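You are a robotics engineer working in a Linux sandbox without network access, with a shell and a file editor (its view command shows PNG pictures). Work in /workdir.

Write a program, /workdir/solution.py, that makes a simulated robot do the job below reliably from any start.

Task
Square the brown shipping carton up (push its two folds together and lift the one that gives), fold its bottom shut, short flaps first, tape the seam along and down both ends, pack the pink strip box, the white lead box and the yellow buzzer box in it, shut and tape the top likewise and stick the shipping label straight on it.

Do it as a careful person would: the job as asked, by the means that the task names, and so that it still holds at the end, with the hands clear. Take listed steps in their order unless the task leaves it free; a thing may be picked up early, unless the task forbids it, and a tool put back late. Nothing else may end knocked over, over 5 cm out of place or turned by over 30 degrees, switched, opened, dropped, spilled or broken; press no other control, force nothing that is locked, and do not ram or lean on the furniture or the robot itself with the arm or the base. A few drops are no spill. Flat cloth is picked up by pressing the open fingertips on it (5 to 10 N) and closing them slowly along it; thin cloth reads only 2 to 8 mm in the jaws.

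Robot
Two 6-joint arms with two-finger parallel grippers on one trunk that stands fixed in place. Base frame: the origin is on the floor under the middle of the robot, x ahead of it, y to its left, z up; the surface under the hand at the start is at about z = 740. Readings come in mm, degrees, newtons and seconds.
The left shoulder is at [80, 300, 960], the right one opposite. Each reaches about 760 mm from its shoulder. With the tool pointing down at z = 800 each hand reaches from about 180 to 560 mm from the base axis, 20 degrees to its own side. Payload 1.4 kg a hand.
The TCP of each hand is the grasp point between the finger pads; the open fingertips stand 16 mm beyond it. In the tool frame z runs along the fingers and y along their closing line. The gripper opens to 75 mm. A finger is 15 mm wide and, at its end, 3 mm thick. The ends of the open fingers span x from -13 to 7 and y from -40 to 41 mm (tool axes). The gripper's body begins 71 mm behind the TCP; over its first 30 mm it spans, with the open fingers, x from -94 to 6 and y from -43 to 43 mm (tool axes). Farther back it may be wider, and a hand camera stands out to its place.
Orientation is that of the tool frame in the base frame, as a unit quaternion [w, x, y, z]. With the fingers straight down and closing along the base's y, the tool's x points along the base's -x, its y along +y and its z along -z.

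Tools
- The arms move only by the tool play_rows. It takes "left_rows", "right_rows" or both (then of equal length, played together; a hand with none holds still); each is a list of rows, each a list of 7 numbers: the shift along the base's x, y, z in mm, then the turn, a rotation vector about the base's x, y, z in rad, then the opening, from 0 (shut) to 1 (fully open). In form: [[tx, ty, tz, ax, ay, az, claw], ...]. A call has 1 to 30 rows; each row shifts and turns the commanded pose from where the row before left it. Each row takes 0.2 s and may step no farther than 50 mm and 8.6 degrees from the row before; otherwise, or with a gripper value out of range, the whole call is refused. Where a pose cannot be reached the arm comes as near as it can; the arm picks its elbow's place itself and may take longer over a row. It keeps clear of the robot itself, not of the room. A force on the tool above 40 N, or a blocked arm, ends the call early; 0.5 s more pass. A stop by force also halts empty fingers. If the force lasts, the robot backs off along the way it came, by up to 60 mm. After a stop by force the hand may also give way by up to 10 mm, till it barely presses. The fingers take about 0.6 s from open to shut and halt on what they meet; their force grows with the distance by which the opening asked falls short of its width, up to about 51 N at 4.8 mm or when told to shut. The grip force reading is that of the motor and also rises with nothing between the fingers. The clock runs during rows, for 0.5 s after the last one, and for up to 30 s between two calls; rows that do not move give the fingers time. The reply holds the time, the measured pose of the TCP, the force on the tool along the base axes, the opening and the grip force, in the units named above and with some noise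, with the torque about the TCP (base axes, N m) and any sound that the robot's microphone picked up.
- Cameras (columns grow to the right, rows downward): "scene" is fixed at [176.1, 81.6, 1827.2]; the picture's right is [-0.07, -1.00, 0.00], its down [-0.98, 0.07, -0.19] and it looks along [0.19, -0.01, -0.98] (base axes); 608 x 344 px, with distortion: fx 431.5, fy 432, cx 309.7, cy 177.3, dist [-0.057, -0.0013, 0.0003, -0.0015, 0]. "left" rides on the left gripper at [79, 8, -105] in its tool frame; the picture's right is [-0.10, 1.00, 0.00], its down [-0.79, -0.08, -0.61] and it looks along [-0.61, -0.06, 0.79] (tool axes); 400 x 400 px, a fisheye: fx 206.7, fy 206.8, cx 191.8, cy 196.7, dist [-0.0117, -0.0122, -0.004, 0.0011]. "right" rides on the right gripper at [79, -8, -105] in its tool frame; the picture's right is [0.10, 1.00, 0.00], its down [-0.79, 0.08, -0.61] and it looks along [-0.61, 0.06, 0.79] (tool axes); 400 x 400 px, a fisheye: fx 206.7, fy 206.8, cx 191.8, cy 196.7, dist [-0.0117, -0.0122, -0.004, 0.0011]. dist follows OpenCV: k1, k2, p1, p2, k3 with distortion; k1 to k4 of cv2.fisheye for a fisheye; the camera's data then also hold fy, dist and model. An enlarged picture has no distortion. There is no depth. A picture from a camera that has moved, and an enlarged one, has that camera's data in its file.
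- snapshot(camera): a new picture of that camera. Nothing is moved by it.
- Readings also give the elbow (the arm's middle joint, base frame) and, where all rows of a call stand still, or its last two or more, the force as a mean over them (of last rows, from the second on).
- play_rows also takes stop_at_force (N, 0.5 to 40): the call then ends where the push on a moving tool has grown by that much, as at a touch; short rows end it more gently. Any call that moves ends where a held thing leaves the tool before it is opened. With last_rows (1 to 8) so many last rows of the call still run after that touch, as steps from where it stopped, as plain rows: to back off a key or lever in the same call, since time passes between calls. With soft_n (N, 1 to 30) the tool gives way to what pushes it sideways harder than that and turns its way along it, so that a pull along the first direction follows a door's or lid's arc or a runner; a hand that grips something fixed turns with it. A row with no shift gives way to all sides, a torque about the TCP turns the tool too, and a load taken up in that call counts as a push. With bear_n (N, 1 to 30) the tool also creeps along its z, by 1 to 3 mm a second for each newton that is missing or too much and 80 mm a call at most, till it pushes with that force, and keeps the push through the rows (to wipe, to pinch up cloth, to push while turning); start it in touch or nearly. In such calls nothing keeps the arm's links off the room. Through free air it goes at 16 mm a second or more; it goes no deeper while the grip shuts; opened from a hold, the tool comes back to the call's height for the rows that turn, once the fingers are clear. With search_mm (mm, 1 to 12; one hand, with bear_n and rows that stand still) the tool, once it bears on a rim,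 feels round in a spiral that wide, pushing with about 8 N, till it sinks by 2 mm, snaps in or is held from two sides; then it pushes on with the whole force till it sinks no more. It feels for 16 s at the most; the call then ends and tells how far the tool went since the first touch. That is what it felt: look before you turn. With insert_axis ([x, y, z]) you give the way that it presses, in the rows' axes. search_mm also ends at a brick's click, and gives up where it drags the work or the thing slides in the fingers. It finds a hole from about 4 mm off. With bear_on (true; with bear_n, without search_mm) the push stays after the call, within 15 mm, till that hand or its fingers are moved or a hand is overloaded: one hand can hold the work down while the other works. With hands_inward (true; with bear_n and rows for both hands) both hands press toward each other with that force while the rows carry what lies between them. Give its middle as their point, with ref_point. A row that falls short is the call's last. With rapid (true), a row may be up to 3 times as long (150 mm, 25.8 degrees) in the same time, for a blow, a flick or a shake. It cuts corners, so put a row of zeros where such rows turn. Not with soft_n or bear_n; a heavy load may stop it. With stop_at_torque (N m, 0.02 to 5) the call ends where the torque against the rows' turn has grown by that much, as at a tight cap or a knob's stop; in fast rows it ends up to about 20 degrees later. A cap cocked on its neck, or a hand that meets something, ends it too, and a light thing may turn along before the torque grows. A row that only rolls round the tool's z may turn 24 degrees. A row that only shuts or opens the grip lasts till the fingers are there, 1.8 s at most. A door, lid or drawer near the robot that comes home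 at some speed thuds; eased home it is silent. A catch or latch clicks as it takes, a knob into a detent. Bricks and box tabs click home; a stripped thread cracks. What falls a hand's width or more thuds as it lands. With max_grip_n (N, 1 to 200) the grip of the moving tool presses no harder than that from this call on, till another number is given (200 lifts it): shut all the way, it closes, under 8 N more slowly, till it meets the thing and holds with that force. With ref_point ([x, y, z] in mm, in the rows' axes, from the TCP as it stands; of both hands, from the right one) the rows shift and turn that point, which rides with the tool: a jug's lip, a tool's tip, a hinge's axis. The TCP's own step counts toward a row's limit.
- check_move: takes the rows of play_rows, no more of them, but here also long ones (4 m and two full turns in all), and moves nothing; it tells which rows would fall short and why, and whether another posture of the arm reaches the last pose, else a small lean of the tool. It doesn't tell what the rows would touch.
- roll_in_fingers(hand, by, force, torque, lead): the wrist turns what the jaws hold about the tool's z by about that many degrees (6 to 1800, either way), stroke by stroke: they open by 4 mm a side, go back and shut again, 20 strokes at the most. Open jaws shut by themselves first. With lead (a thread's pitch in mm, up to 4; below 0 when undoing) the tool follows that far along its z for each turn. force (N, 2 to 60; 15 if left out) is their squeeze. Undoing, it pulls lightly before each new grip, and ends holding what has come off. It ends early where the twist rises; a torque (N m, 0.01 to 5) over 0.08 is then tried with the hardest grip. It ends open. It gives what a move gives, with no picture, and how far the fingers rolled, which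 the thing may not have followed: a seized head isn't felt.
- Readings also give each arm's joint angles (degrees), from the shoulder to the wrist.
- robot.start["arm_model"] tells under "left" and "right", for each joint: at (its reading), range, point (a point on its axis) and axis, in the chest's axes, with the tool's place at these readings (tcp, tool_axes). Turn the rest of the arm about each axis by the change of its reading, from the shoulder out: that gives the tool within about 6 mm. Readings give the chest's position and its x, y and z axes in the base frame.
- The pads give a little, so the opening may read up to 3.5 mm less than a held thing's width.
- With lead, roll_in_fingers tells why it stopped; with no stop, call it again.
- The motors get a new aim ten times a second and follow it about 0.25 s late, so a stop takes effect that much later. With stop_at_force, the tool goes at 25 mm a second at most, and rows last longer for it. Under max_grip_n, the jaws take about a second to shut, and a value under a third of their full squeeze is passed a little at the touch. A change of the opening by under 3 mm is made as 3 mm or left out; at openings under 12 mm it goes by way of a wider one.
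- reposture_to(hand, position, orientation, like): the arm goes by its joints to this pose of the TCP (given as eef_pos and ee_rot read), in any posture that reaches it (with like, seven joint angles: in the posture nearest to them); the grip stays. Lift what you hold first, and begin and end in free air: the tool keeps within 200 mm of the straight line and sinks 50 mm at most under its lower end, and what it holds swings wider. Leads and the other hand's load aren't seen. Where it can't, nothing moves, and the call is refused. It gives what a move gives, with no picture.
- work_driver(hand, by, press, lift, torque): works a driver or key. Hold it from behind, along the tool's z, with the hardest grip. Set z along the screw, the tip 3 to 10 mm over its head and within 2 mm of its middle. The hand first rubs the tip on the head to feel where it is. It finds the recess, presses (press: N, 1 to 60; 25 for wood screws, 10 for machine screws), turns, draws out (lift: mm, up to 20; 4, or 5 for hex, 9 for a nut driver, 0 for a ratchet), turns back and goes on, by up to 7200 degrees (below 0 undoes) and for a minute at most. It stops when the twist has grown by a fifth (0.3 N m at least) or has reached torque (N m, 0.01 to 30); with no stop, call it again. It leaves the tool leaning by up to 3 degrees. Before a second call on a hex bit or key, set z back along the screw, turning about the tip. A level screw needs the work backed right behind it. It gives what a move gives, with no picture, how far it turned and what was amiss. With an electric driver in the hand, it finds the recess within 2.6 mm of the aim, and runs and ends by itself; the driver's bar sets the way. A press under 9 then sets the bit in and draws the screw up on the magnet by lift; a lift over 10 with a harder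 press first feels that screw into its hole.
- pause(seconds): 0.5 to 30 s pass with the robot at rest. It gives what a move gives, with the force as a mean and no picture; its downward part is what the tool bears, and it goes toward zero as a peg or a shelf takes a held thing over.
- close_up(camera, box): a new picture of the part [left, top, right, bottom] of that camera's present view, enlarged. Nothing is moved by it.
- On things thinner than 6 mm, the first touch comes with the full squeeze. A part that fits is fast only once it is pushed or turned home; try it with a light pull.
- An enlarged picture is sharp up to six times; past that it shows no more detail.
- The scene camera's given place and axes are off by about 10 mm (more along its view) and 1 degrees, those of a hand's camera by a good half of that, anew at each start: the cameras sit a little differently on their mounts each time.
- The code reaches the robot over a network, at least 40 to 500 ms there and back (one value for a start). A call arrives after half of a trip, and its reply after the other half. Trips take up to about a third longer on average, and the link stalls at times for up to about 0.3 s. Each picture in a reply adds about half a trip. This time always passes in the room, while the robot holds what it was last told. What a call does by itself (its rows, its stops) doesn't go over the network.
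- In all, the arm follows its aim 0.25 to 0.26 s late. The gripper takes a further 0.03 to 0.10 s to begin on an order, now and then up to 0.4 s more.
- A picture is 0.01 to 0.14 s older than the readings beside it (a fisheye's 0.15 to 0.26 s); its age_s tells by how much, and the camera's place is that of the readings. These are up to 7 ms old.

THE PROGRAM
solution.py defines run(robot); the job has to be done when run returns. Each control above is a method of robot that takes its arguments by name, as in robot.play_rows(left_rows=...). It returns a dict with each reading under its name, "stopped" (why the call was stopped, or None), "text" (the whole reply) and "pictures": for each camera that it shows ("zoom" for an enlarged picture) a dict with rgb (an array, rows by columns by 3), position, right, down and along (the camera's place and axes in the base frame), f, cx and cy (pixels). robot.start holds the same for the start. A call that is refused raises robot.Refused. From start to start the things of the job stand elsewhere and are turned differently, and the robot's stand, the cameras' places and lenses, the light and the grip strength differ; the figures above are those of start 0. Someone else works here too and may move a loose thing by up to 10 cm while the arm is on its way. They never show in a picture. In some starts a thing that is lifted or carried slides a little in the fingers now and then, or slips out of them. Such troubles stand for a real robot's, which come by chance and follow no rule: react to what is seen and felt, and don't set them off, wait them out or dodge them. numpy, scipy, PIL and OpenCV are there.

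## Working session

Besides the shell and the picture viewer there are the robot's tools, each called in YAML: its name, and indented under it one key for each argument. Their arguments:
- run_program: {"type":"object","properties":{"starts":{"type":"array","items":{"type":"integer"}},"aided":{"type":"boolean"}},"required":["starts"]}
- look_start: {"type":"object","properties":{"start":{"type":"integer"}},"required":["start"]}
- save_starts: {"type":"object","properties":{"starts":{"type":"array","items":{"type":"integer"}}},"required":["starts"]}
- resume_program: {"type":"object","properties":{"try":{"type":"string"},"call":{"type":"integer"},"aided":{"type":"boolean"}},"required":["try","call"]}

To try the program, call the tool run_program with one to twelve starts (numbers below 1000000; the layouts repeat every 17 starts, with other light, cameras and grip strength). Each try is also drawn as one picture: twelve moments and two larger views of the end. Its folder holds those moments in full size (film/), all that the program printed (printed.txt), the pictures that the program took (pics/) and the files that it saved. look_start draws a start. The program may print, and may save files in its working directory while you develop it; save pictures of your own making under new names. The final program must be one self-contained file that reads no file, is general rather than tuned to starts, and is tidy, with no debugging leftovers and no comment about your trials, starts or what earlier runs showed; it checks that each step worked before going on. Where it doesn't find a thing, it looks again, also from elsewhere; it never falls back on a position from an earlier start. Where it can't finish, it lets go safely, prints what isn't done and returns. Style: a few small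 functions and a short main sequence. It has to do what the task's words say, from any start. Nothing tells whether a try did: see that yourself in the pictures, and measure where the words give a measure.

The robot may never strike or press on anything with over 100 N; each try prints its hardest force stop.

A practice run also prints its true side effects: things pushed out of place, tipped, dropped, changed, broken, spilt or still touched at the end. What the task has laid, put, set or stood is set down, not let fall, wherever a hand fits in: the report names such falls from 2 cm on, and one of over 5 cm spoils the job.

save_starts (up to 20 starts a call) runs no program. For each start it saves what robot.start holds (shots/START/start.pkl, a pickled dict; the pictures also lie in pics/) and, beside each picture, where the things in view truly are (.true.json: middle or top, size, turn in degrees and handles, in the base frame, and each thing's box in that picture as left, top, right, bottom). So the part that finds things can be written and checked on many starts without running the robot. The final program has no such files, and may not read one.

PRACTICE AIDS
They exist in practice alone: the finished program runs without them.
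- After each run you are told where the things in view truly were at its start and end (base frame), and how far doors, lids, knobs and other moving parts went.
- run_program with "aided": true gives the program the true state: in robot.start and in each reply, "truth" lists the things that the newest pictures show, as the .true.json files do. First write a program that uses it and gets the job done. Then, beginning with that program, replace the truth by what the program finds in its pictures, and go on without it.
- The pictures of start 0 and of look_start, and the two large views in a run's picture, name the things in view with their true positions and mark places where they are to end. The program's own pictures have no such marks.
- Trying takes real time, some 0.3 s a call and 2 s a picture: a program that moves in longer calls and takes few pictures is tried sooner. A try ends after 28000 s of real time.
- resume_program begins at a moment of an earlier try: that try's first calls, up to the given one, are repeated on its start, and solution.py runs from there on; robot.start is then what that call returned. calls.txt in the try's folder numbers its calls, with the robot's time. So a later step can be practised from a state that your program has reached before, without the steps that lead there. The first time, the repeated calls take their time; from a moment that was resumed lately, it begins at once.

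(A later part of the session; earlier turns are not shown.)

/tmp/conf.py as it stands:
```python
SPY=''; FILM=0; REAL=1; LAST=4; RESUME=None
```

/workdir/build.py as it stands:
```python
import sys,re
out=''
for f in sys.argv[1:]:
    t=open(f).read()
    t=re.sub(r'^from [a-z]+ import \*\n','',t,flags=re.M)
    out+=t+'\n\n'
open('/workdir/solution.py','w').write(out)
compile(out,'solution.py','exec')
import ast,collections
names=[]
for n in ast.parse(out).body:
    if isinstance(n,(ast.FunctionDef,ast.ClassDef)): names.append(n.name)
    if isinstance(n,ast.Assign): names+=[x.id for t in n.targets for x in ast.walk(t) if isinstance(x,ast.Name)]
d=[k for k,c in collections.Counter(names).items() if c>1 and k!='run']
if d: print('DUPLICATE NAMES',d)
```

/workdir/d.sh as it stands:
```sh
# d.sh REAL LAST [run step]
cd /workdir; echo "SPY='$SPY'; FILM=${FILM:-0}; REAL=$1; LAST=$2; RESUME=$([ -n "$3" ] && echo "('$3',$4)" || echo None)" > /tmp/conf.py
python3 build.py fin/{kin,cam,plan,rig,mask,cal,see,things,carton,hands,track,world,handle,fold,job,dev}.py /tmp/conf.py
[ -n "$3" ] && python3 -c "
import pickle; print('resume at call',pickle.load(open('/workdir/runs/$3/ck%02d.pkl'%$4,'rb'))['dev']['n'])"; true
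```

```bash
cd /workdir && cat fin/handle.py
```

```text
from world import *

GUN_BALLS = vec((-135, -17, 0, 22), (-95, -17, 0, 22), (-50, -17, 0, 25), (36, 8, 0, 58), (100, -30, 0, 30), (138, -48, 0, 28))
BOX_PLACES = {'white': ((-50, 14), 34, 10), 'yellow': ((58, 14), -26, -18), 'pink': ((0, -12), 0, -2)}
Handling = namedtuple('Handling', 'hand width claw squeeze hover height load')
HANDLING = {'gun': Handling('right', 22, 0.75, 200, 80, 30, (GUN_BALLS, 4.7, (20, -5, 0), ROLLER)),
            **{name: Handling('left', size[1] - 1, 1, 25, 60, 52, ([(x * (size[0] / 2 - 25), 0, 0, 30) for x in (-1, 0, 1)], 1.5)) for name, size in BOXES.items()}}


def grip_ease(rig, name, T, grip, *ignored):
    """How easily the hand takes a thing at T with this grip."""
    how = HANDLING[name]
    return ease(rig, how.hand, [shifted(T @ grip, z * Z) for z in (0, how.hover)], solid(rig, name, *ignored), 75 * how.claw)


def pick(rig, name, grip):
    """Lift a thing off the table; tells whether the hand has it."""
    how = HANDLING[name]
    arm, T = rig.arms[how.hand], reach_thing(rig, how.hand, name, shifted(grip, how.hover * Z), how.claw)
    if T is None:
        return False
    for height in (30, 0):
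        rig.move({how.hand: shifted(T @ grip, height * Z)}, speed=60)
        rig.settle(how.hand)
    if arrived(rig, how.hand):
        rig.grip({how.hand: 0}, max_grip_n=how.squeeze)
    status(rig, 'grip', [how.hand])  #D
    if abs(arm.width - how.width) > 5:
        rig.grip({how.hand: how.claw}, max_grip_n=200)
        lift(rig, how.hand, by=how.hover * Z)
        return False
    arm.carry(name, grip, *how.load)
    arm.least_width = how.width - 12
    del rig.blocks[name]
    lift(rig, how.hand, by=how.height * Z)
    return True


def release(rig, name):
    """Take the weight off the hand and open it just enough."""
    how = HANDLING[name]
    arm = rig.arms[how.hand]
    arm.carry(None)
    rig.move({how.hand: shifted(arm.at(), Z)})
    rig.grip({how.hand: how.claw if name == 'gun' else (how.width + 14) / 75}, max_grip_n=200)


def put(rig, name, T):
    """Set a held thing down on the table."""
    how = HANDLING[name]
    goal = T @ rig.arms[how.hand].hold
    rig.travel(how.hand, shifted(goal, how.height * Z), speed=120)
    rig.move({how.hand: shifted(goal, 15 * Z)}, speed=70)
    rig.settle(how.hand)
    rig.move({how.hand: shifted(goal, -4 * Z)}, speed=30)
    release(rig, name)
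    remember(rig, name, T)
    lift(rig, how.hand, by=how.hover * Z)
    locate(rig, name)


def let_go(rig):
    """Put back what the hands carry, open them and draw them back."""
    for hand, arm in rig.arms.items():
        if arm.load in HANDLING and arm.width < arm.least_width:
            T = arm.at() @ inv(arm.hold)
            remember(rig, arm.load, pose((*T[:2, 3], rig.things[arm.load][2, 3]), turn(Z, azimuth_of(T[:3, 0]))))
            arm.carry(None)
        arm.least_width, arm.trim = 0.0, np.zeros(6)
    for hand, arm in sorted(rig.arms.items(), key=lambda item: item[1].load is not None):
        with suppress(*rig.mishaps):
            rig.move({hand: arm.at()}, push={hand: NONE})
            if arm.load is None:
                rig.grip({hand: max(arm.claw, 0.25)}, max_grip_n=200)
            lift(rig, hand, by=40 * Z - 50 * arm.aim[:3, 2])
        with suppress(*rig.mishaps):
            if arm.load in HANDLING:
                put(rig, arm.load, rig.things[arm.load])
            if arm.load is None:
                arm.carry(None)
                go_to_posture(rig, hand)


def packing_grip(rig, name, B):
    """The grip on a box at B with which it goes into the carton, and how easily the hand takes it."""
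    grips = [pose(R=turn(Z, a)) @ box_grip(BOXES[name], *BOX_PLACES[name][1:]) for a in (0, 180)]
    return max(((grip, grip_ease(rig, name, B, grip)) for grip in grips), key=lambda g: g[1])


def out_of_the_way(name, B):
    corners = apply(B, CUBE * BOXES[name] / 2)
    return corners[:, 1].min() > 280 or corners[:, 0].min() > 570 and corners[:, 1].min() > 100


def parking(rig, name, tried):
    """A grip on a box, not yet tried, and a free place on the left, out of the carton's way, from which the box can be packed."""
    size, B = BOXES[name], rig.things[name]
    others = [rig.blocks[other] for other in (*BOXES, 'carton') if other != name and other in rig.blocks]

    def grip_for(flip, off, tilt, side):
        grip = box_grip(size, off, tilt)
        return pose(R=turn(Z, flip)) @ about(grip[:3, 3], X, side) @ grip

    def place(spot):
        return pose((*spot[:2], TABLE + size[2] / 2), turn(Z, spot[2]))

    def spot_worth(spot):
        P = place(spot)
        rim = apply(P, block(size))
        if not out_of_the_way(name, P) or rim[:, 0].min() < rig.edge + 10 or clearance(np.c_[rim, np.full(len(rim), 22)], others) < 0:
            return -99
        return min(packing_grip(rig, name, P)[1], grip_ease(rig, name, P, grip))
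    grips = [g for g in itertools.product((0, 180), (0, -20, 20), range(-60, 41, 10), (0, -12, 12)) if g[2] + abs(g[3]) < 45 and (name, g[0], g[2]) not in tried]
    way, value = choose(grips, lambda g: 0.04 * abs(g[1]) + 0.06 * abs(g[2]) + 0.3 * abs(g[3]), lambda g: grip_ease(rig, name, B, grip_for(*g)))
    log('parking', name, way, '%.0f' % value)  #D
    if value > 0:
        grip = grip_for(*way)
        spots = itertools.product(range(240, 641, 20), range(310, 511, 15), range(0, 360, 20))
        spot, room = choose(spots, lambda s: 0.01 * np.hypot(s[0] - B[0, 3], s[1] - 400) + 0.5 * abs(np.sin(np.radians(s[2]))), spot_worth)
        log('     to', spot, '%.0f' % room)  #D
        if room > 0:
            tried.add((name, way[0], way[2]))
            return grip, place(spot)


def drag_box(rig, name):
    """Press on a box that the jaws cannot get round and draw it toward the open table."""
    size, B = BOXES[name], rig.things[name]
    by = 75 * unit(vec(430, 300, B[2, 3]) - B[:3, 3])

    def press(way):
        return aimed(apply(B, (size / 2 - (14, 12, 0)) * (*way[:2], 1)), *way[2:])
    ways = itertools.product((0, -1, 1), (0, -1, 1), range(0, 360, 45), (10, 30, 50), (0, -60, 60))
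    way, value = choose(ways, lambda w: abs(w[0]) + abs(w[1]) + 0.05 * w[3], lambda w: ease(rig, 'left', [shifted(press(w), b) for b in (45 * Z, 8 * Z, by + 8 * Z)], solid(rig, name), 0))
    log('drag', name, way, '%.0f' % value)  #D
    check(value > -4, 'the %s box is out of reach' % name)
    rig.travel('left', shifted(press(way), 45 * Z), 0)
    rig.move({'left': shifted(press(way), 10 * Z)})
    rig.settle('left')
    rig.move({'left': press(way)}, push={'left': -4 * Z}, speed=15)
    rig.firm({'left': [shifted(press(way), s * by) for s in (0.3, 0.6, 1)]}, {'left': 2 * unit(by) - 4 * Z}, {'left': Z}, speed=50)
    lift(rig, 'left', by=70 * Z)
    remember(rig, name, shifted(B, by))
    for other in BOXES.keys() & rig.things.keys():
        locate(rig, other)


def clear_site(rig):
    """Move the boxes that lie on another one, are in the carton's way, or cannot be packed from where they are."""
    tried = set()
    for _ in range(12):
        boxes = {name: B for name, B in rig.things.items() if name in BOXES}
        awkward = [name for name, B in boxes.items() if B[2, 3] > TABLE + 40]
        awkward = awkward or [name for name, B in boxes.items() if not out_of_the_way(name, B) or packing_grip(rig, name, B)[1] < 3]
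        if not awkward:
            return
        plans = ((name, parking(rig, name, tried)) for name in sorted(awkward, key=lambda name: -rig.things[name][1, 3]))
        name, plan = next(((name, plan) for name, plan in plans if plan), (awkward[0], None))
        if plan is None:
            drag_box(rig, name)
        elif pick(rig, name, plan[0]):
            put(rig, name, plan[1])
    raise Failed('the boxes could not be moved aside')


def gun_bulk(G):
    return np.c_[apply(G, GUN_BALLS[:, :3]), GUN_BALLS[:, 3]]


def turning_grip(rig, *places):
    """The grip by which the gun is best moved between these places."""
    grips = {tilt: tool((-58, -17, -6), slanted(0, tilt), x=-X, point=NONE) for tilt in range(-5, 51, 5)}
    tilt = choose(grips, lambda tilt: 0.1 * abs(tilt - 25), lambda tilt: min(grip_ease(rig, 'gun', G, grips[tilt], 'carton') for G in places))[0]
    log('turning grip', tilt)  #D
    return grips[tilt]


def shift_gun(rig, goal, grip):
    """Set the gun, which lies on its side, down elsewhere."""
    if pick(rig, 'gun', grip):
        G = rig.things['gun']
        rig.gun_home = G if rig.gun_home is None else rig.gun_home
        rig.move({'right': [shifted(blend(G, goal, s) @ grip, 30 * Z) for s in (0.25, 0.5, 0.75, 1)]})
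        put(rig, 'gun', goal)


def gun_stand(rig, turning):
    """A place near the gun from which the hand can take it the way that taping needs; None if its present place will do."""
    home, blocks = rig.things['gun'], solid(rig, 'gun', 'carton')

    def worth(change, grips=(turning, GRIP_TO_TAPE)):
        G = slid(home, change)
        parts = gun_bulk(G)
        fits = min(-315 - (parts[:, 1] + parts[:, 3]).max(), parts[3, 0] - rig.edge - 70, parts[2, 0] - rig.edge, parts[:, 1].min() - rig.wall + 1270) + 10
        fits = min(fits, clearance(parts, blocks[1:]) - 5, *(clearance(gun_bulk(blend(home, G, s)), blocks[1:]) - min(5, clearance(gun_bulk(home), blocks[1:])) + 10 for s in (0.2, 0.4, 0.7)))
        return fits if fits < 0 else min(fits, *(grip_ease(rig, 'gun', G, grip, 'carton') for grip in grips))
    here = worth((0, 0, 0), [GRIP_TO_TAPE])
    if here < 3:
        change, value = choose(itertools.product(range(-220, 81, 20), range(-140, 161, 20), range(-20, 91, 10)), lambda c: 0.02 * np.linalg.norm(c), worth)
        log('gun stand', change, '%.0f -> %.0f' % (here, value))  #D
        return slid(home, change) if value > here + 8 else None


def take_gun(rig):
    """Pick the gun up the way that taping needs, after turning it on the table if need be."""
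    for _ in range(7):
        turning = turning_grip(rig, rig.things['gun'])
        stand = gun_stand(rig, turning)
        if stand is not None:
            shift_gun(rig, stand, turning)
        elif pick(rig, 'gun', GRIP_TO_TAPE):
            rig.gun_home = rig.things['gun'] if rig.gun_home is None else rig.gun_home
            return
    raise Failed('the tape gun could not be picked up')


def gun_hold(rig):
    """The grip with which the gun now sits in the fingers, as the hand's own camera sees it."""
    arm, view = rig.arms['right'], rig.look('right', wait=False)
    view.arms = {'right': view.arms['right']}
    view.arms['right'].carry(None)
    return inv(held_gun(view, arm.at() @ inv(GRIP_TO_TAPE))) @ arm.at()


def follow_gun(rig, least=7):
    """Take a slide of the gun in the fingers into account; tells whether its roller had shifted by more than so much."""
    arm, grip = rig.arms['right'], gun_hold(rig)
    slid_by = np.linalg.norm(apply(inv(grip), ROLLER) - arm.point)
    if slid_by > least:
        log('    gun sits' if least == 0 else 'STOP gun slid', apply(GRIP_TO_TAPE @ inv(grip), ROLLER) - ROLLER, '%.1f' % gap(grip, GRIP_TO_TAPE)[1])  #D
        arm.carry('gun', grip, *HANDLING['gun'].load)
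    return slid_by > least


def put_gun_back(rig):
    for _ in range(5):
        if rig.gun_home is None or (gap(rig.things['gun'], rig.gun_home) < vec(20, 10)).all():
            del rig.things['gun']
            return
        shift_gun(rig, rig.gun_home, turning_grip(rig, rig.gun_home, rig.things['gun']))
    raise Failed('the tape gun is not back in its place')
```

```bash
cd /workdir && cat fin/fold.py
```

```text
from handle import *

BOTTOM_UP, UPRIGHT = TABLE + 178, TABLE + 103


def lip_hover(S):
    return lip_tool(S, 8, -28) @ pose((16, 0, -12))


def squaring_poses(S):
    carton = Carton(S, walls=2)
    folds, square = fold_tools(under(carton), 0, 13, (10, 14)), carton.changed(walls=87).S @ pose(-50 * X)
    return {'left': [folds['left'], lip_hover(square), lip_hover(square @ pose(-18 * X)), lip_tool(square, 22)], 'right': [folds['right'], shifted(folds['right'], -18 * X)]}


def pressing_tools(F, spots, up=0):
    """Both hands on their spots on the flat carton whose middle is F."""
    places = {hand: apply(F, spot + up * Z) for hand, spot in spots.items()}
    return {hand: natural(hand, p, np.interp(np.linalg.norm(p - arm_base(hand)), (480, 600), (5, 24))) for hand, p in places.items()}


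def draw_flat(rig):
    """Press on the flat carton with both hands and draw it to where it can be squared up."""
    S, will_do = site(rig, flat_carton(seam_frame(400, -35, TABLE, 5)), squaring_poses, (0, -3, 7, -7, 14))
    goal = S @ inv(FLAT_OPENING)
    for _ in range(6):
        T, rise = flat_middle(rig.carton), 150 * np.sin(np.radians(rig.carton.angles['walls']))
        if will_do(T @ FLAT_OPENING):
            return
        far, angle = gap(T, goal)
        step = blend(T, goal, min(1, 45 / max(angle, 1)))
        across = turn(Z, azimuth_of(step[:3, :3] @ T[0, :3]) / -2) @ Y
        outward = np.clip(295 - T[0, 3] + 95 * abs(across[0]), 0, 60)
        spots = {hand: apply(inv(T), T[:3, 3] + SIDE[hand] * 95 * across + outward * X) + 4.5 * Z for hand in SIDE}
        reach(rig, lambda S: pressing_tools(flat_middle(rig.carton), spots, 50 + rise), 0, 'walls')
        T = flat_middle(rig.carton)
        rig.move(pressing_tools(T, spots, 10))
        rig.settle(*SIDE)
        rig.move(pressing_tools(T, spots), push=dict.fromkeys(SIDE, -6 * Z), speed=15)
        note_carton(rig, flat_carton(step))
        for s in np.r_[np.linspace(0.15, 1, 3 + int(far / 50)), 1]:
            goals = pressing_tools(pose(blend(T, step, s)[:3, 3], blend(T, step, s * s)[:3, :3]), spots)
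            ahead = {hand: (apply(P, TIP) - apply(rig.arms[hand].at(), TIP)) * (1, 1, 0) for hand, P in goals.items()}
            pushes = {hand: 3.5 * way / max(8, np.linalg.norm(way)) - 6 * Z for hand, way in ahead.items()}
            rig.firm({hand: [P] for hand, P in goals.items()}, pushes, dict.fromkeys(SIDE, Z), speed=60)
        status(rig, 'drawn')  #D
        rig.relax(*SIDE)
        rig.move({hand: arm.at() for hand, arm in rig.arms.items()}, push=dict.fromkeys(SIDE, NONE))
        lift(rig, *SIDE, by=(50 + rise) * Z)
        see_carton(rig, 'walls')
    check((gap(flat_middle(rig.carton), goal) < vec(30, 12)).all(), 'the flat carton could not be drawn into place')


def span(rig):
    return np.linalg.norm(np.subtract(*(apply(arm.at(), TIP) for arm in rig.arms.values())))


def push_folds(rig, effort):
    """Stand a left finger behind one fold, push the other against it and lift that one as it gives."""
    left, right = rig.arms['left'], rig.arms['right']
    start = rig.carton.angles['walls'] * (rig.carton.angles['walls'] > 6)
    lean = choose(range(10, 26, 3), lambda a: 0.1 * a, lambda a: ease(rig, 'right', [fold_tools(under(rig.carton), 0, a, (0, out))['right'] for out in (14, -10)], solid(rig, 'carton'), 12), 14)[0]
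    log('lean', lean)  #D
    reach(rig, lambda S: fold_tools(under(rig.carton), start, lean, (12, 14), 50), {'left': 0, 'right': 0.16}, 'walls')
    F, u = under(rig.carton), rig.carton.S[:3, 0]

    def push_to(angle, force):
        rig.move(fold_tools(F, angle, lean), push={'left': force * u - 5 * Z, 'right': -force * turn(F[:3, 1], -0.33 * angle) @ u}, speed=40)
    rig.move(fold_tools(F, start, lean, (7, 11), 14), speed=70)
    rig.settle(*SIDE)
    rig.move(fold_tools(F, start, lean, (6, 10), 1.5), push={'left': -4 * Z, 'right': -1.5 * Z * (start == 0)}, speed=10)
    F = shifted(F, u * (apply(inv(F) @ left.at(), TIP)[0] + 115))
    skim = np.clip((right.at() - right.aim)[2, 3] - 0.5, -1.5, 7) * Z
    status(rig, 'down %.1f' % skim[2], ['right'])  #D
    rig.move({'right': shifted(right.aim, skim)}, push={'right': NONE}, speed=15)
    status(rig, 'skim', ['right'])  #D
    touch = fold_tools(F, start, lean, (0, -4))
    rig.move({**touch, 'right': shifted(touch['right'], skim + 1.5 * Z)}, push={'left': 3 * u - 5 * Z, 'right': -4 * u}, speed=12)
    status(rig, 'touch')  #D
    flat = span(rig)
    for angle, force in ((1, effort), (7, effort), (12, effort - 2), (18, 13), (25, 10), (45, 7), (70, 5), (86, 4)):
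        if angle > start:
            push_to(angle, force)
            log('    span', angle, '%.0f' % (flat - span(rig)))  #D
        if angle == 45 and start == 0 and flat - span(rig) < 12:
            push_to(20, 3)
            push_to(4, 1)
            break
    status(rig, 'squared')  #D
    rig.move({'left': left.aim, 'right': shifted(right.aim, -3 * Z)}, push={'left': -2 * Z, 'right': -0.5 * u - 6 * Z})
    rig.move({'left': shifted(left.aim, -45 * u)}, push={'left': -Z}, speed=50)
    status(rig, 'left off')  #D
    lift(rig, 'left', by=-15 * u + 70 * Z)
    see_carton(rig, 'walls', walls=86 if angle > 45 else 2)


def square_up(rig):
    """Square the lying carton; the right hand ends holding its walls upright."""
    for effort in (20, 24, 27, 27):
        draw_flat(rig)
        push_folds(rig, effort)
        if rig.carton.angles['walls'] > 70:
            return
        lift(rig, 'right', by=30 * rig.carton.S[:3, 0] + 50 * Z)
        see_carton(rig, 'walls')
    raise Failed('the carton did not square up')


def caught_flap(rig, hand):
    """Whether the shut jaws have the card between them; from then on its loss is noticed."""
    arm = rig.arms[hand]
    status(rig, 'flap', [hand])  #D
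    arm.least_width = 1.0 * (arm.claw == 0 and 1.5 < arm.width < 6)
    return arm.least_width > 0


def stand_up(rig, goal, along, leaving={}):
    """Take the lying carton by a place along its upper flap and stand it on the goal, while the other hand may leave it."""
    left = rig.arms['left']
    reach(rig, lambda S: {'left': lip_hover(far_wall_frame(rig.carton) @ pose(along * X))}, 0.8, *(['walls'] if leaving else []))
    check(rig.carton.angles['walls'] > 60, 'the carton has fallen flat again')
    S = far_wall_frame(rig.carton) @ pose(along * X)
    pivot = apply(S, (0, -79, -103 if rig.carton.angles['other'] else -178))

    def tilted(angle, off):
        edge = apply(S, (0, 77, 77))
        return shifted(lip_tool(S, off), apply(about(pivot, S[:3, 0], -angle), edge) - edge)
    rig.move({'left': [shifted(lip_tool(S, 10, 0), -12 * S[:3, 0]), lip_tool(S, 22)]}, speed=50)
    rig.settle('left')
    rig.move({'left': tilted(1, 11)}, {'left': 26 / 75}, speed=60)
    rig.move({'left': [tilted(8, 6), tilted(16, 2), tilted(24, 0)], **leaving}, {'left': 0}, dict.fromkeys(leaving, NONE), speed=160)
    check(caught_flap(rig, 'left'), 'the flap was not caught')
    note_carton(rig, by_far_wall(goal, **{**rig.carton.angles, **({'walls': 40} if leaving else {})}))
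    if leaving:
        rig.move({'right': shifted(rig.arms['right'].aim, 90 * S[:3, 0] + 40 * S[:3, 2] - 20 * Z), 'left': shifted(left.aim, 25 * Z)})
    first, last = left.aim, hang_tool(goal @ pose(along * X))
    rig.move({'left': [shifted(blend(first, last, s), (46 * np.sin(np.pi * s) + 24 * s) * Z) for s in np.linspace(0, 1, 7)[1:]]})
    rig.settle('left')
    rig.grip({'left': 0}, max_grip_n=3)
    rig.move({'left': last}, speed=25)
    rig.settle('left', tries=2)
    rig.grip({'left': 0}, max_grip_n=200)
    status(rig, 'stood', ['left'])  #D


def standing_site(rig):
    def poses(S):
        return {'left': [hang_tool(S @ pose(-50 * X)), flap_tool(S, 69)], 'right': [end_tool(S, 'right', (70, 81, 97), 42)]}
    return site(rig, Carton(seam_frame(385, -40, BOTTOM_UP)), poses)[0]


def erect(rig):
    """Square the flat carton and stand it on its top flaps."""
    if rig.carton.lies():
        clear_site(rig)
        square_up(rig)
        holding, u = rig.arms['right'].aim, rig.carton.S[:3, 0]
        stand_up(rig, standing_site(rig), -50, {'right': [shifted(holding, 30 * u + 40 * Z), shifted(holding, 70 * u + 50 * Z)]})
        see_carton(rig, 'walls')


def hand_over(rig):
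    """The right hand takes the standing carton by its far flap, and the left one leaves it."""
    left, right = rig.arms['left'], rig.arms['right']
    reach(rig, lambda S: {'right': end_tool(far_wall_frame(rig.carton), 'right', (70, 81, 97), 42)}, 0.5, 'walls')
    S = far_wall_frame(rig.carton)
    rig.move({'right': end_tool(S, 'right', (40, 81, 46), 42)}, speed=60)
    rig.settle('right')
    rig.move({'right': end_tool(S, 'right', (40, 77, 46), 42)}, {'right': 0}, rest=3)
    check(caught_flap(rig, 'right'), 'the carton was not handed over')
    if left.least_width:
        rig.grip({'left': 40 / 75})
        rig.move({'left': [shifted(left.aim, S[:3, :3] @ by) for by in ((-35, 0, 40), (-80, -15, 55), (-130, -40, 55))], 'right': right.aim}, push={'left': NONE, 'right': -2 * Z})
    see_carton(rig, 'walls')


def overbend(rig, angle):
    """Bend the corners of the held carton past square, so that they stay open."""
    S, walls = far_wall_frame(rig.carton), rig.carton.angles['walls']
    rig.travel('left', wall_tool(S, walls, 60, 40), 1)
    rig.move({'left': wall_tool(S, walls, 35), 'right': rig.arms['right'].aim}, push={'right': -2 * Z})
    rig.settle('left')
    rig.move({'left': [wall_tool(S, a) for a in np.linspace(walls, angle, 12)]}, push={'left': 3 * S[:3, 0]}, speed=60)
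    rig.move({'left': end_tool(S, 'left', (185, -28, 10), 48)}, push={'left': NONE}, speed=70)
    note_carton(rig, by_far_wall(S, walls=88))
    rig.corners_bent = True


def carry_carton(rig, hand, goal, *loose):
    """Move the standing carton by the far flap, which is in this hand."""
    S = far_wall_frame(rig.carton)
    held = inv(S) @ rig.arms[hand].aim
    note_carton(rig, by_far_wall(goal, **rig.carton.angles))
    rig.firm({hand: [blend(S, goal, s) @ held for s in (0.3, 0.6, 1, 1)]}, speed=60)
    rig.relax(hand)
    return see_carton(rig, *loose)


def true_walls(rig):
    """Bend the held carton's walls on, or draw its far wall back, till they stand nearly square."""
    for angle in (122, 128, 132, 134):
        if gap(far_wall_frame(rig.carton), standing_site(rig))[0] > 45:
            carry_carton(rig, 'right', standing_site(rig), 'walls')
        walls = rig.carton.angles['walls']
        if walls < 75 or not rig.corners_bent:
            overbend(rig, angle)
        elif walls > 93:
            square = rig.carton.changed(walls=86)
            by = (far_wall_frame(square) - far_wall_frame(rig.carton))[:3, 3]
            rig.move({'right': shifted(rig.arms['right'].aim, by)}, push={'right': NONE}, speed=30)
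            rig.settle('right', tries=1)
            note_carton(rig, square)
        else:
            return
        see_carton(rig, 'walls')
    check(72 < rig.carton.angles['walls'] < 97, 'the carton does not stay square')


def fold_short_flaps(rig, hands, aside=0):
    """Each hand pushes the short flap at its end in and down into the opening; tells whether they stay there."""
    reach(rig, lambda S: {hand: shifted(short_tool(far_wall_frame(rig.carton), hand, 0, aside), 12 * Z) for hand in hands}, 0, 'walls', *hands)
    S = far_wall_frame(rig.carton)
    way = {hand: [short_tool(S, hand, k, aside) for k in range(7)] for hand in hands}
    push = {hand: [S[:3, :3] @ turn(Y, SIDE[hand] * a) @ (SIDE[hand] * f, 0, 0) for f, a in ((4, 0), (5, 10), (4, 35), (3, 65), (3, 90), (3, 105))] for hand in hands}
    rig.move({hand: way[hand][0] for hand in hands})
    rig.settle(*hands)
    rig.move({hand: way[hand][1:4] for hand in hands}, push={hand: push[hand][:3] for hand in hands}, speed=22)
    short_by = max(-SIDE[hand] * apply(inv(S) @ rig.arms[hand].at(), TIP)[0] for hand in hands) - 70
    log('    short by %.0f' % short_by)  #D
    if short_by < 15:
        rig.move({hand: way[hand][4:] for hand in hands}, push={hand: push[hand][3:] for hand in hands}, speed=30)
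        status(rig, 'short', hands)  #D
    away = ((75, 0, 25), (150, 10, 70)) if short_by < 15 else ((150, 30, 60),)
    rig.move({hand: [end_tool(S, hand, p, 42) for p in away] for hand in hands}, push=dict.fromkeys(hands, NONE), speed=70)
    if short_by < 15:
        note_carton(rig, Carton(S, **{**rig.carton.angles, 'walls': 90, **dict.fromkeys(hands, 62)}))
    see_carton(rig, 'walls', *hands)
    return min(rig.carton.angles[hand] for hand in hands) > 42


def take_far_flap(rig):
    """Take the far flap with the left hand, leaning it out a little unless it is folded already."""
    for _ in range(3):
        if rig.arms['left'].least_width:
            return
        angle = rig.carton.angles['far'] if rig.carton.angles['far'] > 18 else -2
        S = reach(rig, lambda S: {'left': flap_tool(S, angle, 66, 140)}, 0.75, 'far')
        rig.move({'left': flap_tool(S, angle)}, speed=60)
        rig.settle('left')
        rig.grip({'left': 0})
        if not caught_flap(rig, 'left'):
            rig.move({'left': flap_tool(S, angle, 66, 140)}, {'left': 0.75})
    check(rig.arms['left'].least_width, 'the long flap was not caught')


def fold_held_flap(rig, hand):
    """Fold the short flap at a hand's end, pushing near the far corner so that the flap gives rather than the walls."""
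    for aside in (18, 22, 22, 14):
        if hand == 'left':
            true_walls(rig)
        if fold_short_flaps(rig, [hand], aside):
            return
    raise Failed('a short flap did not fold')


def fold_bottom_short_flaps(rig):
    """One hand holds the carton by its far flap while the other folds the short flap at its end."""
    if rig.carton.angles['left'] < 42:
        hand_over(rig)
        fold_held_flap(rig, 'left')
    take_far_flap(rig)
    if rig.arms['right'].least_width:
        rig.grip({'right': 0.8})
        rig.move({'right': [end_tool(rig.carton.S, 'right', p[:3], 42, p[3]) for p in ((70, 77, 80, 5), (120, 68, 92, 12), (160, 45, 85, 15))]}, push={'right': NONE})
    fold_held_flap(rig, 'right')


def fold_top_short_flaps(rig):
    check(any(fold_short_flaps(rig, SIDE) for _ in range(2)), 'a short flap did not fold')


def long_flap_poses(S):
    return {'left': [flap_tool(S, 0, 70, 155), flap_tool(S, 69), flap_tool(S, 66, 62, 150)],
            'right': [bridge_tool(S, (-62, -43, 2)), near_tool(S, -14, 60)]}


def press_short_flaps(rig, S, lean, force):
    """Press both short flaps level, while the far flap leans out so that it does not pinch them; tells whether they went down."""
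    edge = turn(Y, min(rig.carton.angles['left'], 62)) @ (0, 0, 77)
    rig.move({'right': [bridge_tool(S, (x, -43, max(60, edge[2] + 16))) for x in (-25, edge[0] - 132)], 'left': flap_tool(S, lean)}, push={'right': NONE})
    rig.settle('right')
    rig.move({'right': bridge_tool(S, (-62, -43, 2))}, push={'right': -force * Z}, speed=40)
    status(rig, 'bridge', ['right'])  #D
    above = rig.arms['right'].at()[2, 3] - rig.arms['right'].aim[2, 3]
    if above < -17:
        rig.move({'right': bridge_tool(S, (-22, -43, 12))}, push={'right': NONE})
    return -17 <= above < 11


def fold_far_flap(rig):
    """Fold the far flap, which is in the left hand, while the right one keeps the short flaps down."""
    S = rig.carton.S
    goal, will_do = site(rig, Carton(seam_frame(405, -55, S[2, 3]), **rig.carton.angles), long_flap_poses, (0, -5, -10))
    if not will_do(S):
        S = carry_carton(rig, 'left', goal)
    if rig.carton.angles['far'] < 30:
        S = reach(rig, lambda S: {'right': bridge_tool(S, (20, -34, 100))}, 0)
        check(any(press_short_flaps(rig, S, *way) for way in ((-4, 4), (-11, 7), (-16, 10))), 'the short flaps do not go down')
        rig.move({'left': [flap_tool(S, angle) for angle in (14, 27, 40)]}, push={'left': NONE}, spin=14)
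        rig.move({'right': [bridge_tool(S, (-50, -44, 40)), bridge_tool(S, (20, -44, 100))]}, push={'right': NONE})
    rig.move({'left': [flap_tool(S, angle) for angle in (52, 62, 69)]}, spin=14)
    status(rig, 'far', ['left'])  #D
    note_carton(rig, rig.carton.changed(far=68, left=89, right=89))


def push_near_flap(rig):
    """Push the near flap round its crease, as hard as it needs, while the left hand holds against it."""
    left, right = rig.arms['left'], rig.arms['right']
    S = reach(rig, lambda S: {'right': shifted(near_tool(S, -14, 60), 40 * Z)}, 1, 'far', 'near')
    check(rig.carton.angles['far'] > 45, 'the far long flap did not fold')
    rig.move({'right': near_tool(S, -14, 60)})
    rig.settle('right')
    rig.move({'right': near_tool(S, 0, 60)}, speed=40)
    held, angle, force = inv(left.at()) @ S, 0, 6
    left.point = apply(held, (-20, 25, 19))
    for _ in range(14):
        across, down = force * np.cos(np.radians(angle)), force * np.sin(np.radians(angle)) + 1.5
        rig.move({'right': near_tool(S, angle + 8, 60), 'left': left.aim}, push={'right': across * S[:3, 1] - down * Z, 'left': (2 - across) * S[:3, 1]}, speed=40)
        tip = apply(inv(left.at() @ held) @ right.at(), TIP) + 39 * Y
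        reached = np.degrees(np.arctan2(tip[1] + 5, tip[2]))
        log('    near', '%.0f %.0f' % (reached, force), tip)  #D
        angle, force = max(angle, reached), np.clip(force + 0.25 * (angle + 7 - reached), 4, 12)
        if angle > 52:
            break
    rig.move({'left': left.aim, 'right': near_tool(S, 62, 52)}, push={'left': NONE, 'right': -8 * Z}, speed=40)
    left.point = TIP
    check(angle > 33, 'the near long flap did not fold')
    return see_carton(rig, 'far', near=65)


def long_flaps_beyond(rig, angle):
    return min(rig.carton.angles['near'], rig.carton.angles['far']) > angle


def fold_long_flaps(rig):
    """Fold the far flap over the short ones, push the near one after it and crease both."""
    if not long_flaps_beyond(rig, 34):
        take_far_flap(rig)
        fold_far_flap(rig)
        S = push_near_flap(rig)
        rig.move({'right': near_tool(S, 76, 46)}, push={'right': -13 * Z}, speed=30, rest=2)
        tiplog(rig, 'right', S, 'near down')  #D
        rig.grip({'left': 16 / 75})
        rig.move({'left': [flap_tool(S, 68, 58, 112), flap_tool(S, 66, 62, 150)]}, speed=40)
        rig.move({'right': near_tool(S, 90, 42)}, push={'right': -22 * Z}, speed=30, rest=3)
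        tiplog(rig, 'right', S, 'creased')  #D
        rig.move({'right': [end_tool(S, 'right', p, 34) for p in ((0, 0, 40), (40, 0, 85))]}, push={'right': NONE})
        see_carton(rig, 'far', 'near', near=46, far=46)
        check(all(34 < rig.carton.angles[flap] < 70 for flap in ('near', 'far')), 'the long flaps did not fold')


def slide_carton(rig, goal, will_do):
    """Take the standing carton between the open jaws by two opposite edges and slide it to the goal."""
    def corners(S, out=0, up=0):
        return {hand: shifted(corner_tool(S, hand, out, shy), up * Z) for hand in SIDE}

    def squeeze(S):
        return {hand: SIDE[hand] * 6 * S[:3, :3] @ unit((114, -79, 0)) for hand in SIDE}
    for _ in range(4):
        if will_do(rig.carton.S):
            return
        shy = choose((0, 0.5, 1), lambda s: 6 * s, lambda s: ease(rig, 'right', [corner_tool(S, 'right', 42, s) for S in (rig.carton.S, goal)], FIXED, 56))[0]
        log('shy', shy)  #D
        S = reach(rig, lambda S: corners(S, 42, 15), 0.75)
        rig.move(corners(S, 16))
        rig.settle(*SIDE)
        rig.move(corners(S), push=squeeze(S), speed=30)
        way = [blend(S, goal, s) for s in np.linspace(0, 1, 7)[1:]]
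        note_carton(rig, Carton(goal, **rig.carton.angles))
        rig.move({hand: [corners(G)[hand] for G in way] for hand in SIDE}, push={hand: [squeeze(G)[hand] for G in way] for hand in SIDE}, speed=60)
        rig.settle(*SIDE, within=3, tries=2)
        status(rig, 'slid')  #D
        rig.move({hand: [corners(goal, 16)[hand], corners(goal, 42, 15)[hand]] for hand in SIDE}, push=dict.fromkeys(SIDE, NONE), speed=60)
        see_carton(rig)
    check((gap(rig.carton.S, goal) < vec(35, 10)).all(), 'the carton could not be slid into place')
```

```bash
cd /workdir && python3 strip.py && cp final.py final_v2.py && bash d.sh 1 99
```

```text
undefined set()
2625 lines; over 160: 0 over 140: 0 over 120: 0
```

run_program:
  starts: [2000,2001,2002,2003,2004,2005,2006,2007,2008,2009,2010,2011]
  aided: true

```text
start 2000: the program ran to its end; ended at 1315 s after 1192 calls; force stops 0; side effects: none; picture: runs/145_start2000/film.png
truly, at the start (base frame, mm): pink strip box middle [435.0, 272.0, 758.0], turned 74.0 degrees; brown shipping carton inside top [325.0, -5.0, 818.0], turned -90.0 degrees; white lead box middle [253.0, 295.0, 759.0], turned 25.0 degrees; yellow buzzer box middle [550.0, 146.0, 757.0], turned 58.0 degrees; shipping label middle [505.0, -350.0, 815.0], turned -90.0 degrees; brown shipping carton back bottom flap middle [281.0, -155.0, 751.0], turned to 0.0 degrees (shut 90.0, open 0.0); brown shipping carton front bottom flap middle [281.0, -5.0, 742.0], turned to 0.0 degrees (shut 90.0, open 0.0); brown shipping carton left bottom flap middle [285.0, 30.0, 748.0], turned to 0.0 degrees (shut 90.0, open 0.0); brown shipping carton back wall middle [370.0, -155.0, 751.0], turned to 178.0 degrees (shut 90.0, open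 0.0); brown shipping carton left wall middle [370.0, 30.0, 748.0], turned to 2.0 degrees (shut 90.0, open 0.0); brown shipping carton back top flap middle [459.0, -155.0, 751.0], turned to 0.0 degrees (shut 90.0, open 0.0); brown shipping carton front top flap middle [459.0, -5.0, 742.0], turned to 0.0 degrees (shut 90.0, open 0.0); brown shipping carton left top flap middle [455.0, 30.0, 748.0], turned to 0.0 degrees (shut 90.0, open 0.0); label feeder middle [531.0, -350.0, 777.0], turned -90.0 degrees
truly, at the end (base frame, mm): brown shipping carton middle [493.0, 12.0, 792.0], turned -88.0 degrees; shipping label middle [387.0, 10.0, 845.0], turned 1.0 degrees; red tape gun middle [391.0, -475.0, 769.0], turned 9.0 degrees; brown shipping carton left top flap middle [416.0, 80.0, 839.0], turned to 89.8 degrees (shut 90.0, open 0.0); label feeder middle [531.0, -350.0, 777.0], turned -90.0 degrees; brown shipping carton left wall middle [413.0, 119.0, 792.0], turned to 87.4 degrees (shut 90.0, open 0.0); brown shipping carton right top flap middle [417.0, -67.0, 839.0], turned to 89.8 degrees (shut 90.0, open 0.0); brown shipping carton right wall middle [420.0, -105.0, 792.0], turned to 87.4 degrees (shut 90.0, open 0.0); brown shipping carton back top flap middle [378.0, 2.0, 843.0], turned to 90.1 degrees (shut 90.0, open 0.0); brown shipping carton front top flap middle [455.0, 11.0, 843.0], turned to 90.1 degrees (shut 90.0, open 0.0); brown shipping carton back wall middle [340.0, 1.0, 792.0], turned to 92.6 degrees (shut 90.0, open 0.0)
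truly, parts that move: brown shipping carton back bottom flap turns from 90 (shut) to 0 (open) degrees: 0 at the start, -4 to 90.3 on the way, 89.9 at the end; brown shipping carton front bottom flap turns from 90 (shut) to 0 (open) degrees: 0 at the start, -0.8 to 90.3 on the way, 90 at the end; brown shipping carton left bottom flap turns from 90 (shut) to 0 (open) degrees: 0 at the start, 0 to 122.9 on the way, 89.7 at the end; brown shipping carton back wall turns from 90 (shut) to 0 (open) degrees: 178 at the start, 59.6 to 178 on the way, 92.6 at the end; brown shipping carton left wall turns from 90 (shut) to 0 (open) degrees: 2 at the start, 2 to 120.4 on the way, 87.4 at the end; brown shipping carton back top flap turns from 90 (shut) to 0 (open) degrees: 0 at the start, -2.6 to 90.3 on the way, 90.1 at the end; brown shipping carton front top flap turns from 90 (shut) to 0 (open) degrees: 0 at the start, -7.4 to 90.3 on the way, 90.1 at the end; brown shipping carton left top flap turns from 90 (shut) to 0 (open) degrees: 0 at the start, -1.3 to 124 on the way, 89.8 at the end

start 2001: the program ran to its end; ended at 1731 s after 1200 calls; force stops 0; side effects: none; picture: runs/145_start2001/film.png
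truly, at the start (base frame, mm): pink strip box middle [338.0, 217.0, 758.0], turned 178.0 degrees; brown shipping carton inside top [368.0, 3.0, 818.0], turned -93.0 degrees; white lead box middle [453.0, 308.0, 759.0], turned 11.0 degrees; yellow buzzer box middle [617.0, 151.0, 757.0], turned -45.0 degrees; shipping label middle [605.0, -335.0, 815.0], turned -83.0 degrees; brown shipping carton left bottom flap middle [329.0, 40.0, 748.0], turned to 0.0 degrees (shut 90.0, open 0.0); brown shipping carton left wall middle [414.0, 35.0, 748.0], turned to 2.0 degrees (shut 90.0, open 0.0); brown shipping carton back bottom flap middle [315.0, -144.0, 751.0], turned to 0.0 degrees (shut 90.0, open 0.0); brown shipping carton front bottom flap middle [323.0, 5.0, 742.0], turned to 0.0 degrees (shut 90.0, open 0.0); brown shipping carton left top flap middle [499.0, 30.0, 748.0], turned to 0.0 degrees (shut 90.0, open 0.0); brown shipping carton back wall middle [403.0, -149.0, 751.0], turned to 178.0 degrees (shut 90.0, open 0.0); brown shipping carton front top flap middle [501.0, -5.0, 742.0], turned to 0.0 degrees (shut 90.0, open 0.0); brown shipping carton back top flap middle [492.0, -155.0, 751.0], turned to 0.0 degrees (shut 90.0, open 0.0)
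truly, at the end (base frame, mm): brown shipping carton middle [491.0, 23.0, 792.0], turned -86.0 degrees; shipping label middle [385.0, 15.0, 845.0], turned 4.0 degrees; brown shipping carton left top flap middle [411.0, 88.0, 839.0], turned to 89.7 degrees (shut 90.0, open 0.0); brown shipping carton left wall middle [407.0, 126.0, 792.0], turned to 87.4 degrees (shut 90.0, open 0.0); red tape gun middle [475.0, -499.0, 769.0], turned -1.0 degrees; brown shipping carton right top flap middle [419.0, -59.0, 839.0], turned to 89.7 degrees (shut 90.0, open 0.0); brown shipping carton right wall middle [423.0, -97.0, 792.0], turned to 87.4 degrees (shut 90.0, open 0.0); brown shipping carton back top flap middle [377.0, 8.0, 843.0], turned to 89.9 degrees (shut 90.0, open 0.0); brown shipping carton front top flap middle [453.0, 20.0, 843.0], turned to 89.9 degrees (shut 90.0, open 0.0); label feeder middle [631.0, -332.0, 777.0], turned -83.0 degrees; brown shipping carton back wall middle [339.0, 6.0, 792.0], turned to 92.6 degrees (shut 90.0, open 0.0)
truly, parts that move: brown shipping carton left bottom flap turns from 90 (shut) to 0 (open) degrees: 0 at the start, 0 to 119.9 on the way, 89.7 at the end; brown shipping carton left wall turns from 90 (shut) to 0 (open) degrees: 2 at the start, 2 to 117.9 on the way, 87.4 at the end; brown shipping carton back bottom flap turns from 90 (shut) to 0 (open) degrees: 0 at the start, -7.2 to 90.3 on the way, 90 at the end; brown shipping carton front bottom flap turns from 90 (shut) to 0 (open) degrees: 0 at the start, -1.4 to 90.3 on the way, 89.9 at the end; brown shipping carton left top flap turns from 90 (shut) to 0 (open) degrees: 0 at the start, -4 to 126.1 on the way, 89.7 at the end; brown shipping carton back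 wall turns from 90 (shut) to 0 (open) degrees: 178 at the start, 62.1 to 178 on the way, 92.6 at the end; brown shipping carton front top flap turns from 90 (shut) to 0 (open) degrees: 0 at the start, -7.5 to 90.3 on the way, 89.9 at the end; brown shipping carton back top flap turns from 90 (shut) to 0 (open) degrees: 0 at the start, -1.9 to 90.3 on the way, 89.9 at the end

start 2002: the program ran to its end; ended at 1472 s after 1171 calls; force stops 0; side effects: none; picture: runs/145_start2002/film.png
truly, at the start (base frame, mm): brown shipping carton middle [261.0, -80.0, 742.0], turned -80.0 degrees; pink strip box middle [332.0, 186.0, 758.0], turned 36.0 degrees; brown shipping carton inside top [217.0, -88.0, 818.0], turned -80.0 degrees; white lead box middle [229.0, 336.0, 759.0], turned 129.0 degrees; yellow buzzer box middle [455.0, 149.0, 757.0], turned -12.0 degrees; shipping label middle [543.0, -408.0, 815.0], turned -66.0 degrees; brown shipping carton back wall middle [287.0, -228.0, 751.0], turned to 178.0 degrees (shut 90.0, open 0.0); brown shipping carton back top flap middle [375.0, -212.0, 751.0], turned to 0.0 degrees (shut 90.0, open 0.0); brown shipping carton front top flap middle [348.0, -64.0, 742.0], turned to 0.0 degrees (shut 90.0, open 0.0); brown shipping carton left wall middle [254.0, -46.0, 748.0], turned to 2.0 degrees (shut 90.0, open 0.0); brown shipping carton left top flap middle [338.0, -30.0, 748.0], turned to 0.0 degrees (shut 90.0, open 0.0); brown shipping carton back bottom flap middle [200.0, -243.0, 751.0], turned to 0.0 degrees (shut 90.0, open 0.0); brown shipping carton front bottom flap middle [173.0, -96.0, 742.0], turned to 0.0 degrees (shut 90.0, open 0.0); brown shipping carton left bottom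 flap middle [171.0, -61.0, 748.0], turned to 0.0 degrees (shut 90.0, open 0.0); red tape gun middle [323.0, -478.0, 769.0], turned 3.0 degrees; leaflet middle [682.0, -29.0, 873.0], turned -90.0 degrees
truly, at the end (base frame, mm): brown shipping carton middle [498.0, 20.0, 792.0], turned -87.0 degrees; shipping label middle [391.0, 15.0, 845.0], turned 2.0 degrees; red tape gun middle [329.0, -479.0, 769.0], turned 3.0 degrees; brown shipping carton left top flap middle [420.0, 87.0, 839.0], turned to 89.7 degrees (shut 90.0, open 0.0); brown shipping carton left wall middle [416.0, 125.0, 792.0], turned to 87.5 degrees (shut 90.0, open 0.0); brown shipping carton right top flap middle [424.0, -60.0, 839.0], turned to 89.7 degrees (shut 90.0, open 0.0); label feeder middle [567.0, -397.0, 777.0], turned -66.0 degrees; brown shipping carton right wall middle [427.0, -99.0, 792.0], turned to 87.5 degrees (shut 90.0, open 0.0); brown shipping carton back top flap middle [383.0, 8.0, 843.0], turned to 90.0 degrees (shut 90.0, open 0.0); brown shipping carton front top flap middle [460.0, 18.0, 843.0], turned to 90.0 degrees (shut 90.0, open 0.0); brown shipping carton back wall middle [345.0, 6.0, 792.0], turned to 92.5 degrees (shut 90.0, open 0.0)
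truly, parts that move: brown shipping carton back wall turns from 90 (shut) to 0 (open) degrees: 178 at the start, 61.6 to 178 on the way, 92.5 at the end; brown shipping carton back top flap turns from 90 (shut) to 0 (open) degrees: 0 at the start, -3 to 90.3 on the way, 90 at the end; brown shipping carton front top flap turns from 90 (shut) to 0 (open) degrees: 0 at the start, -6.7 to 90.3 on the way, 90 at the end; brown shipping carton left wall turns from 90 (shut) to 0 (open) degrees: 2 at the start, 2 to 118.4 on the way, 87.5 at the end; brown shipping carton left top flap turns from 90 (shut) to 0 (open) degrees: 0 at the start, -0.6 to 128 on the way, 89.7 at the end; brown shipping carton back bottom flap turns from 90 (shut) to 0 (open) degrees: 0 at the start, -7 to 90.3 on the way, 89.9 at the end; brown shipping carton front bottom flap turns from 90 (shut) to 0 (open) degrees: 0 at the start, -1.4 to 90.3 on the way, 89.9 at the end; brown shipping carton left bottom flap turns from 90 (shut) to 0 (open) degrees: 0 at the start, 0 to 115.1 on the way, 89.7 at the end

start 2003: the program ran to its end; ended at 1506 s after 1154 calls; force stops 0; side effects: none; picture: runs/145_start2003/film.png
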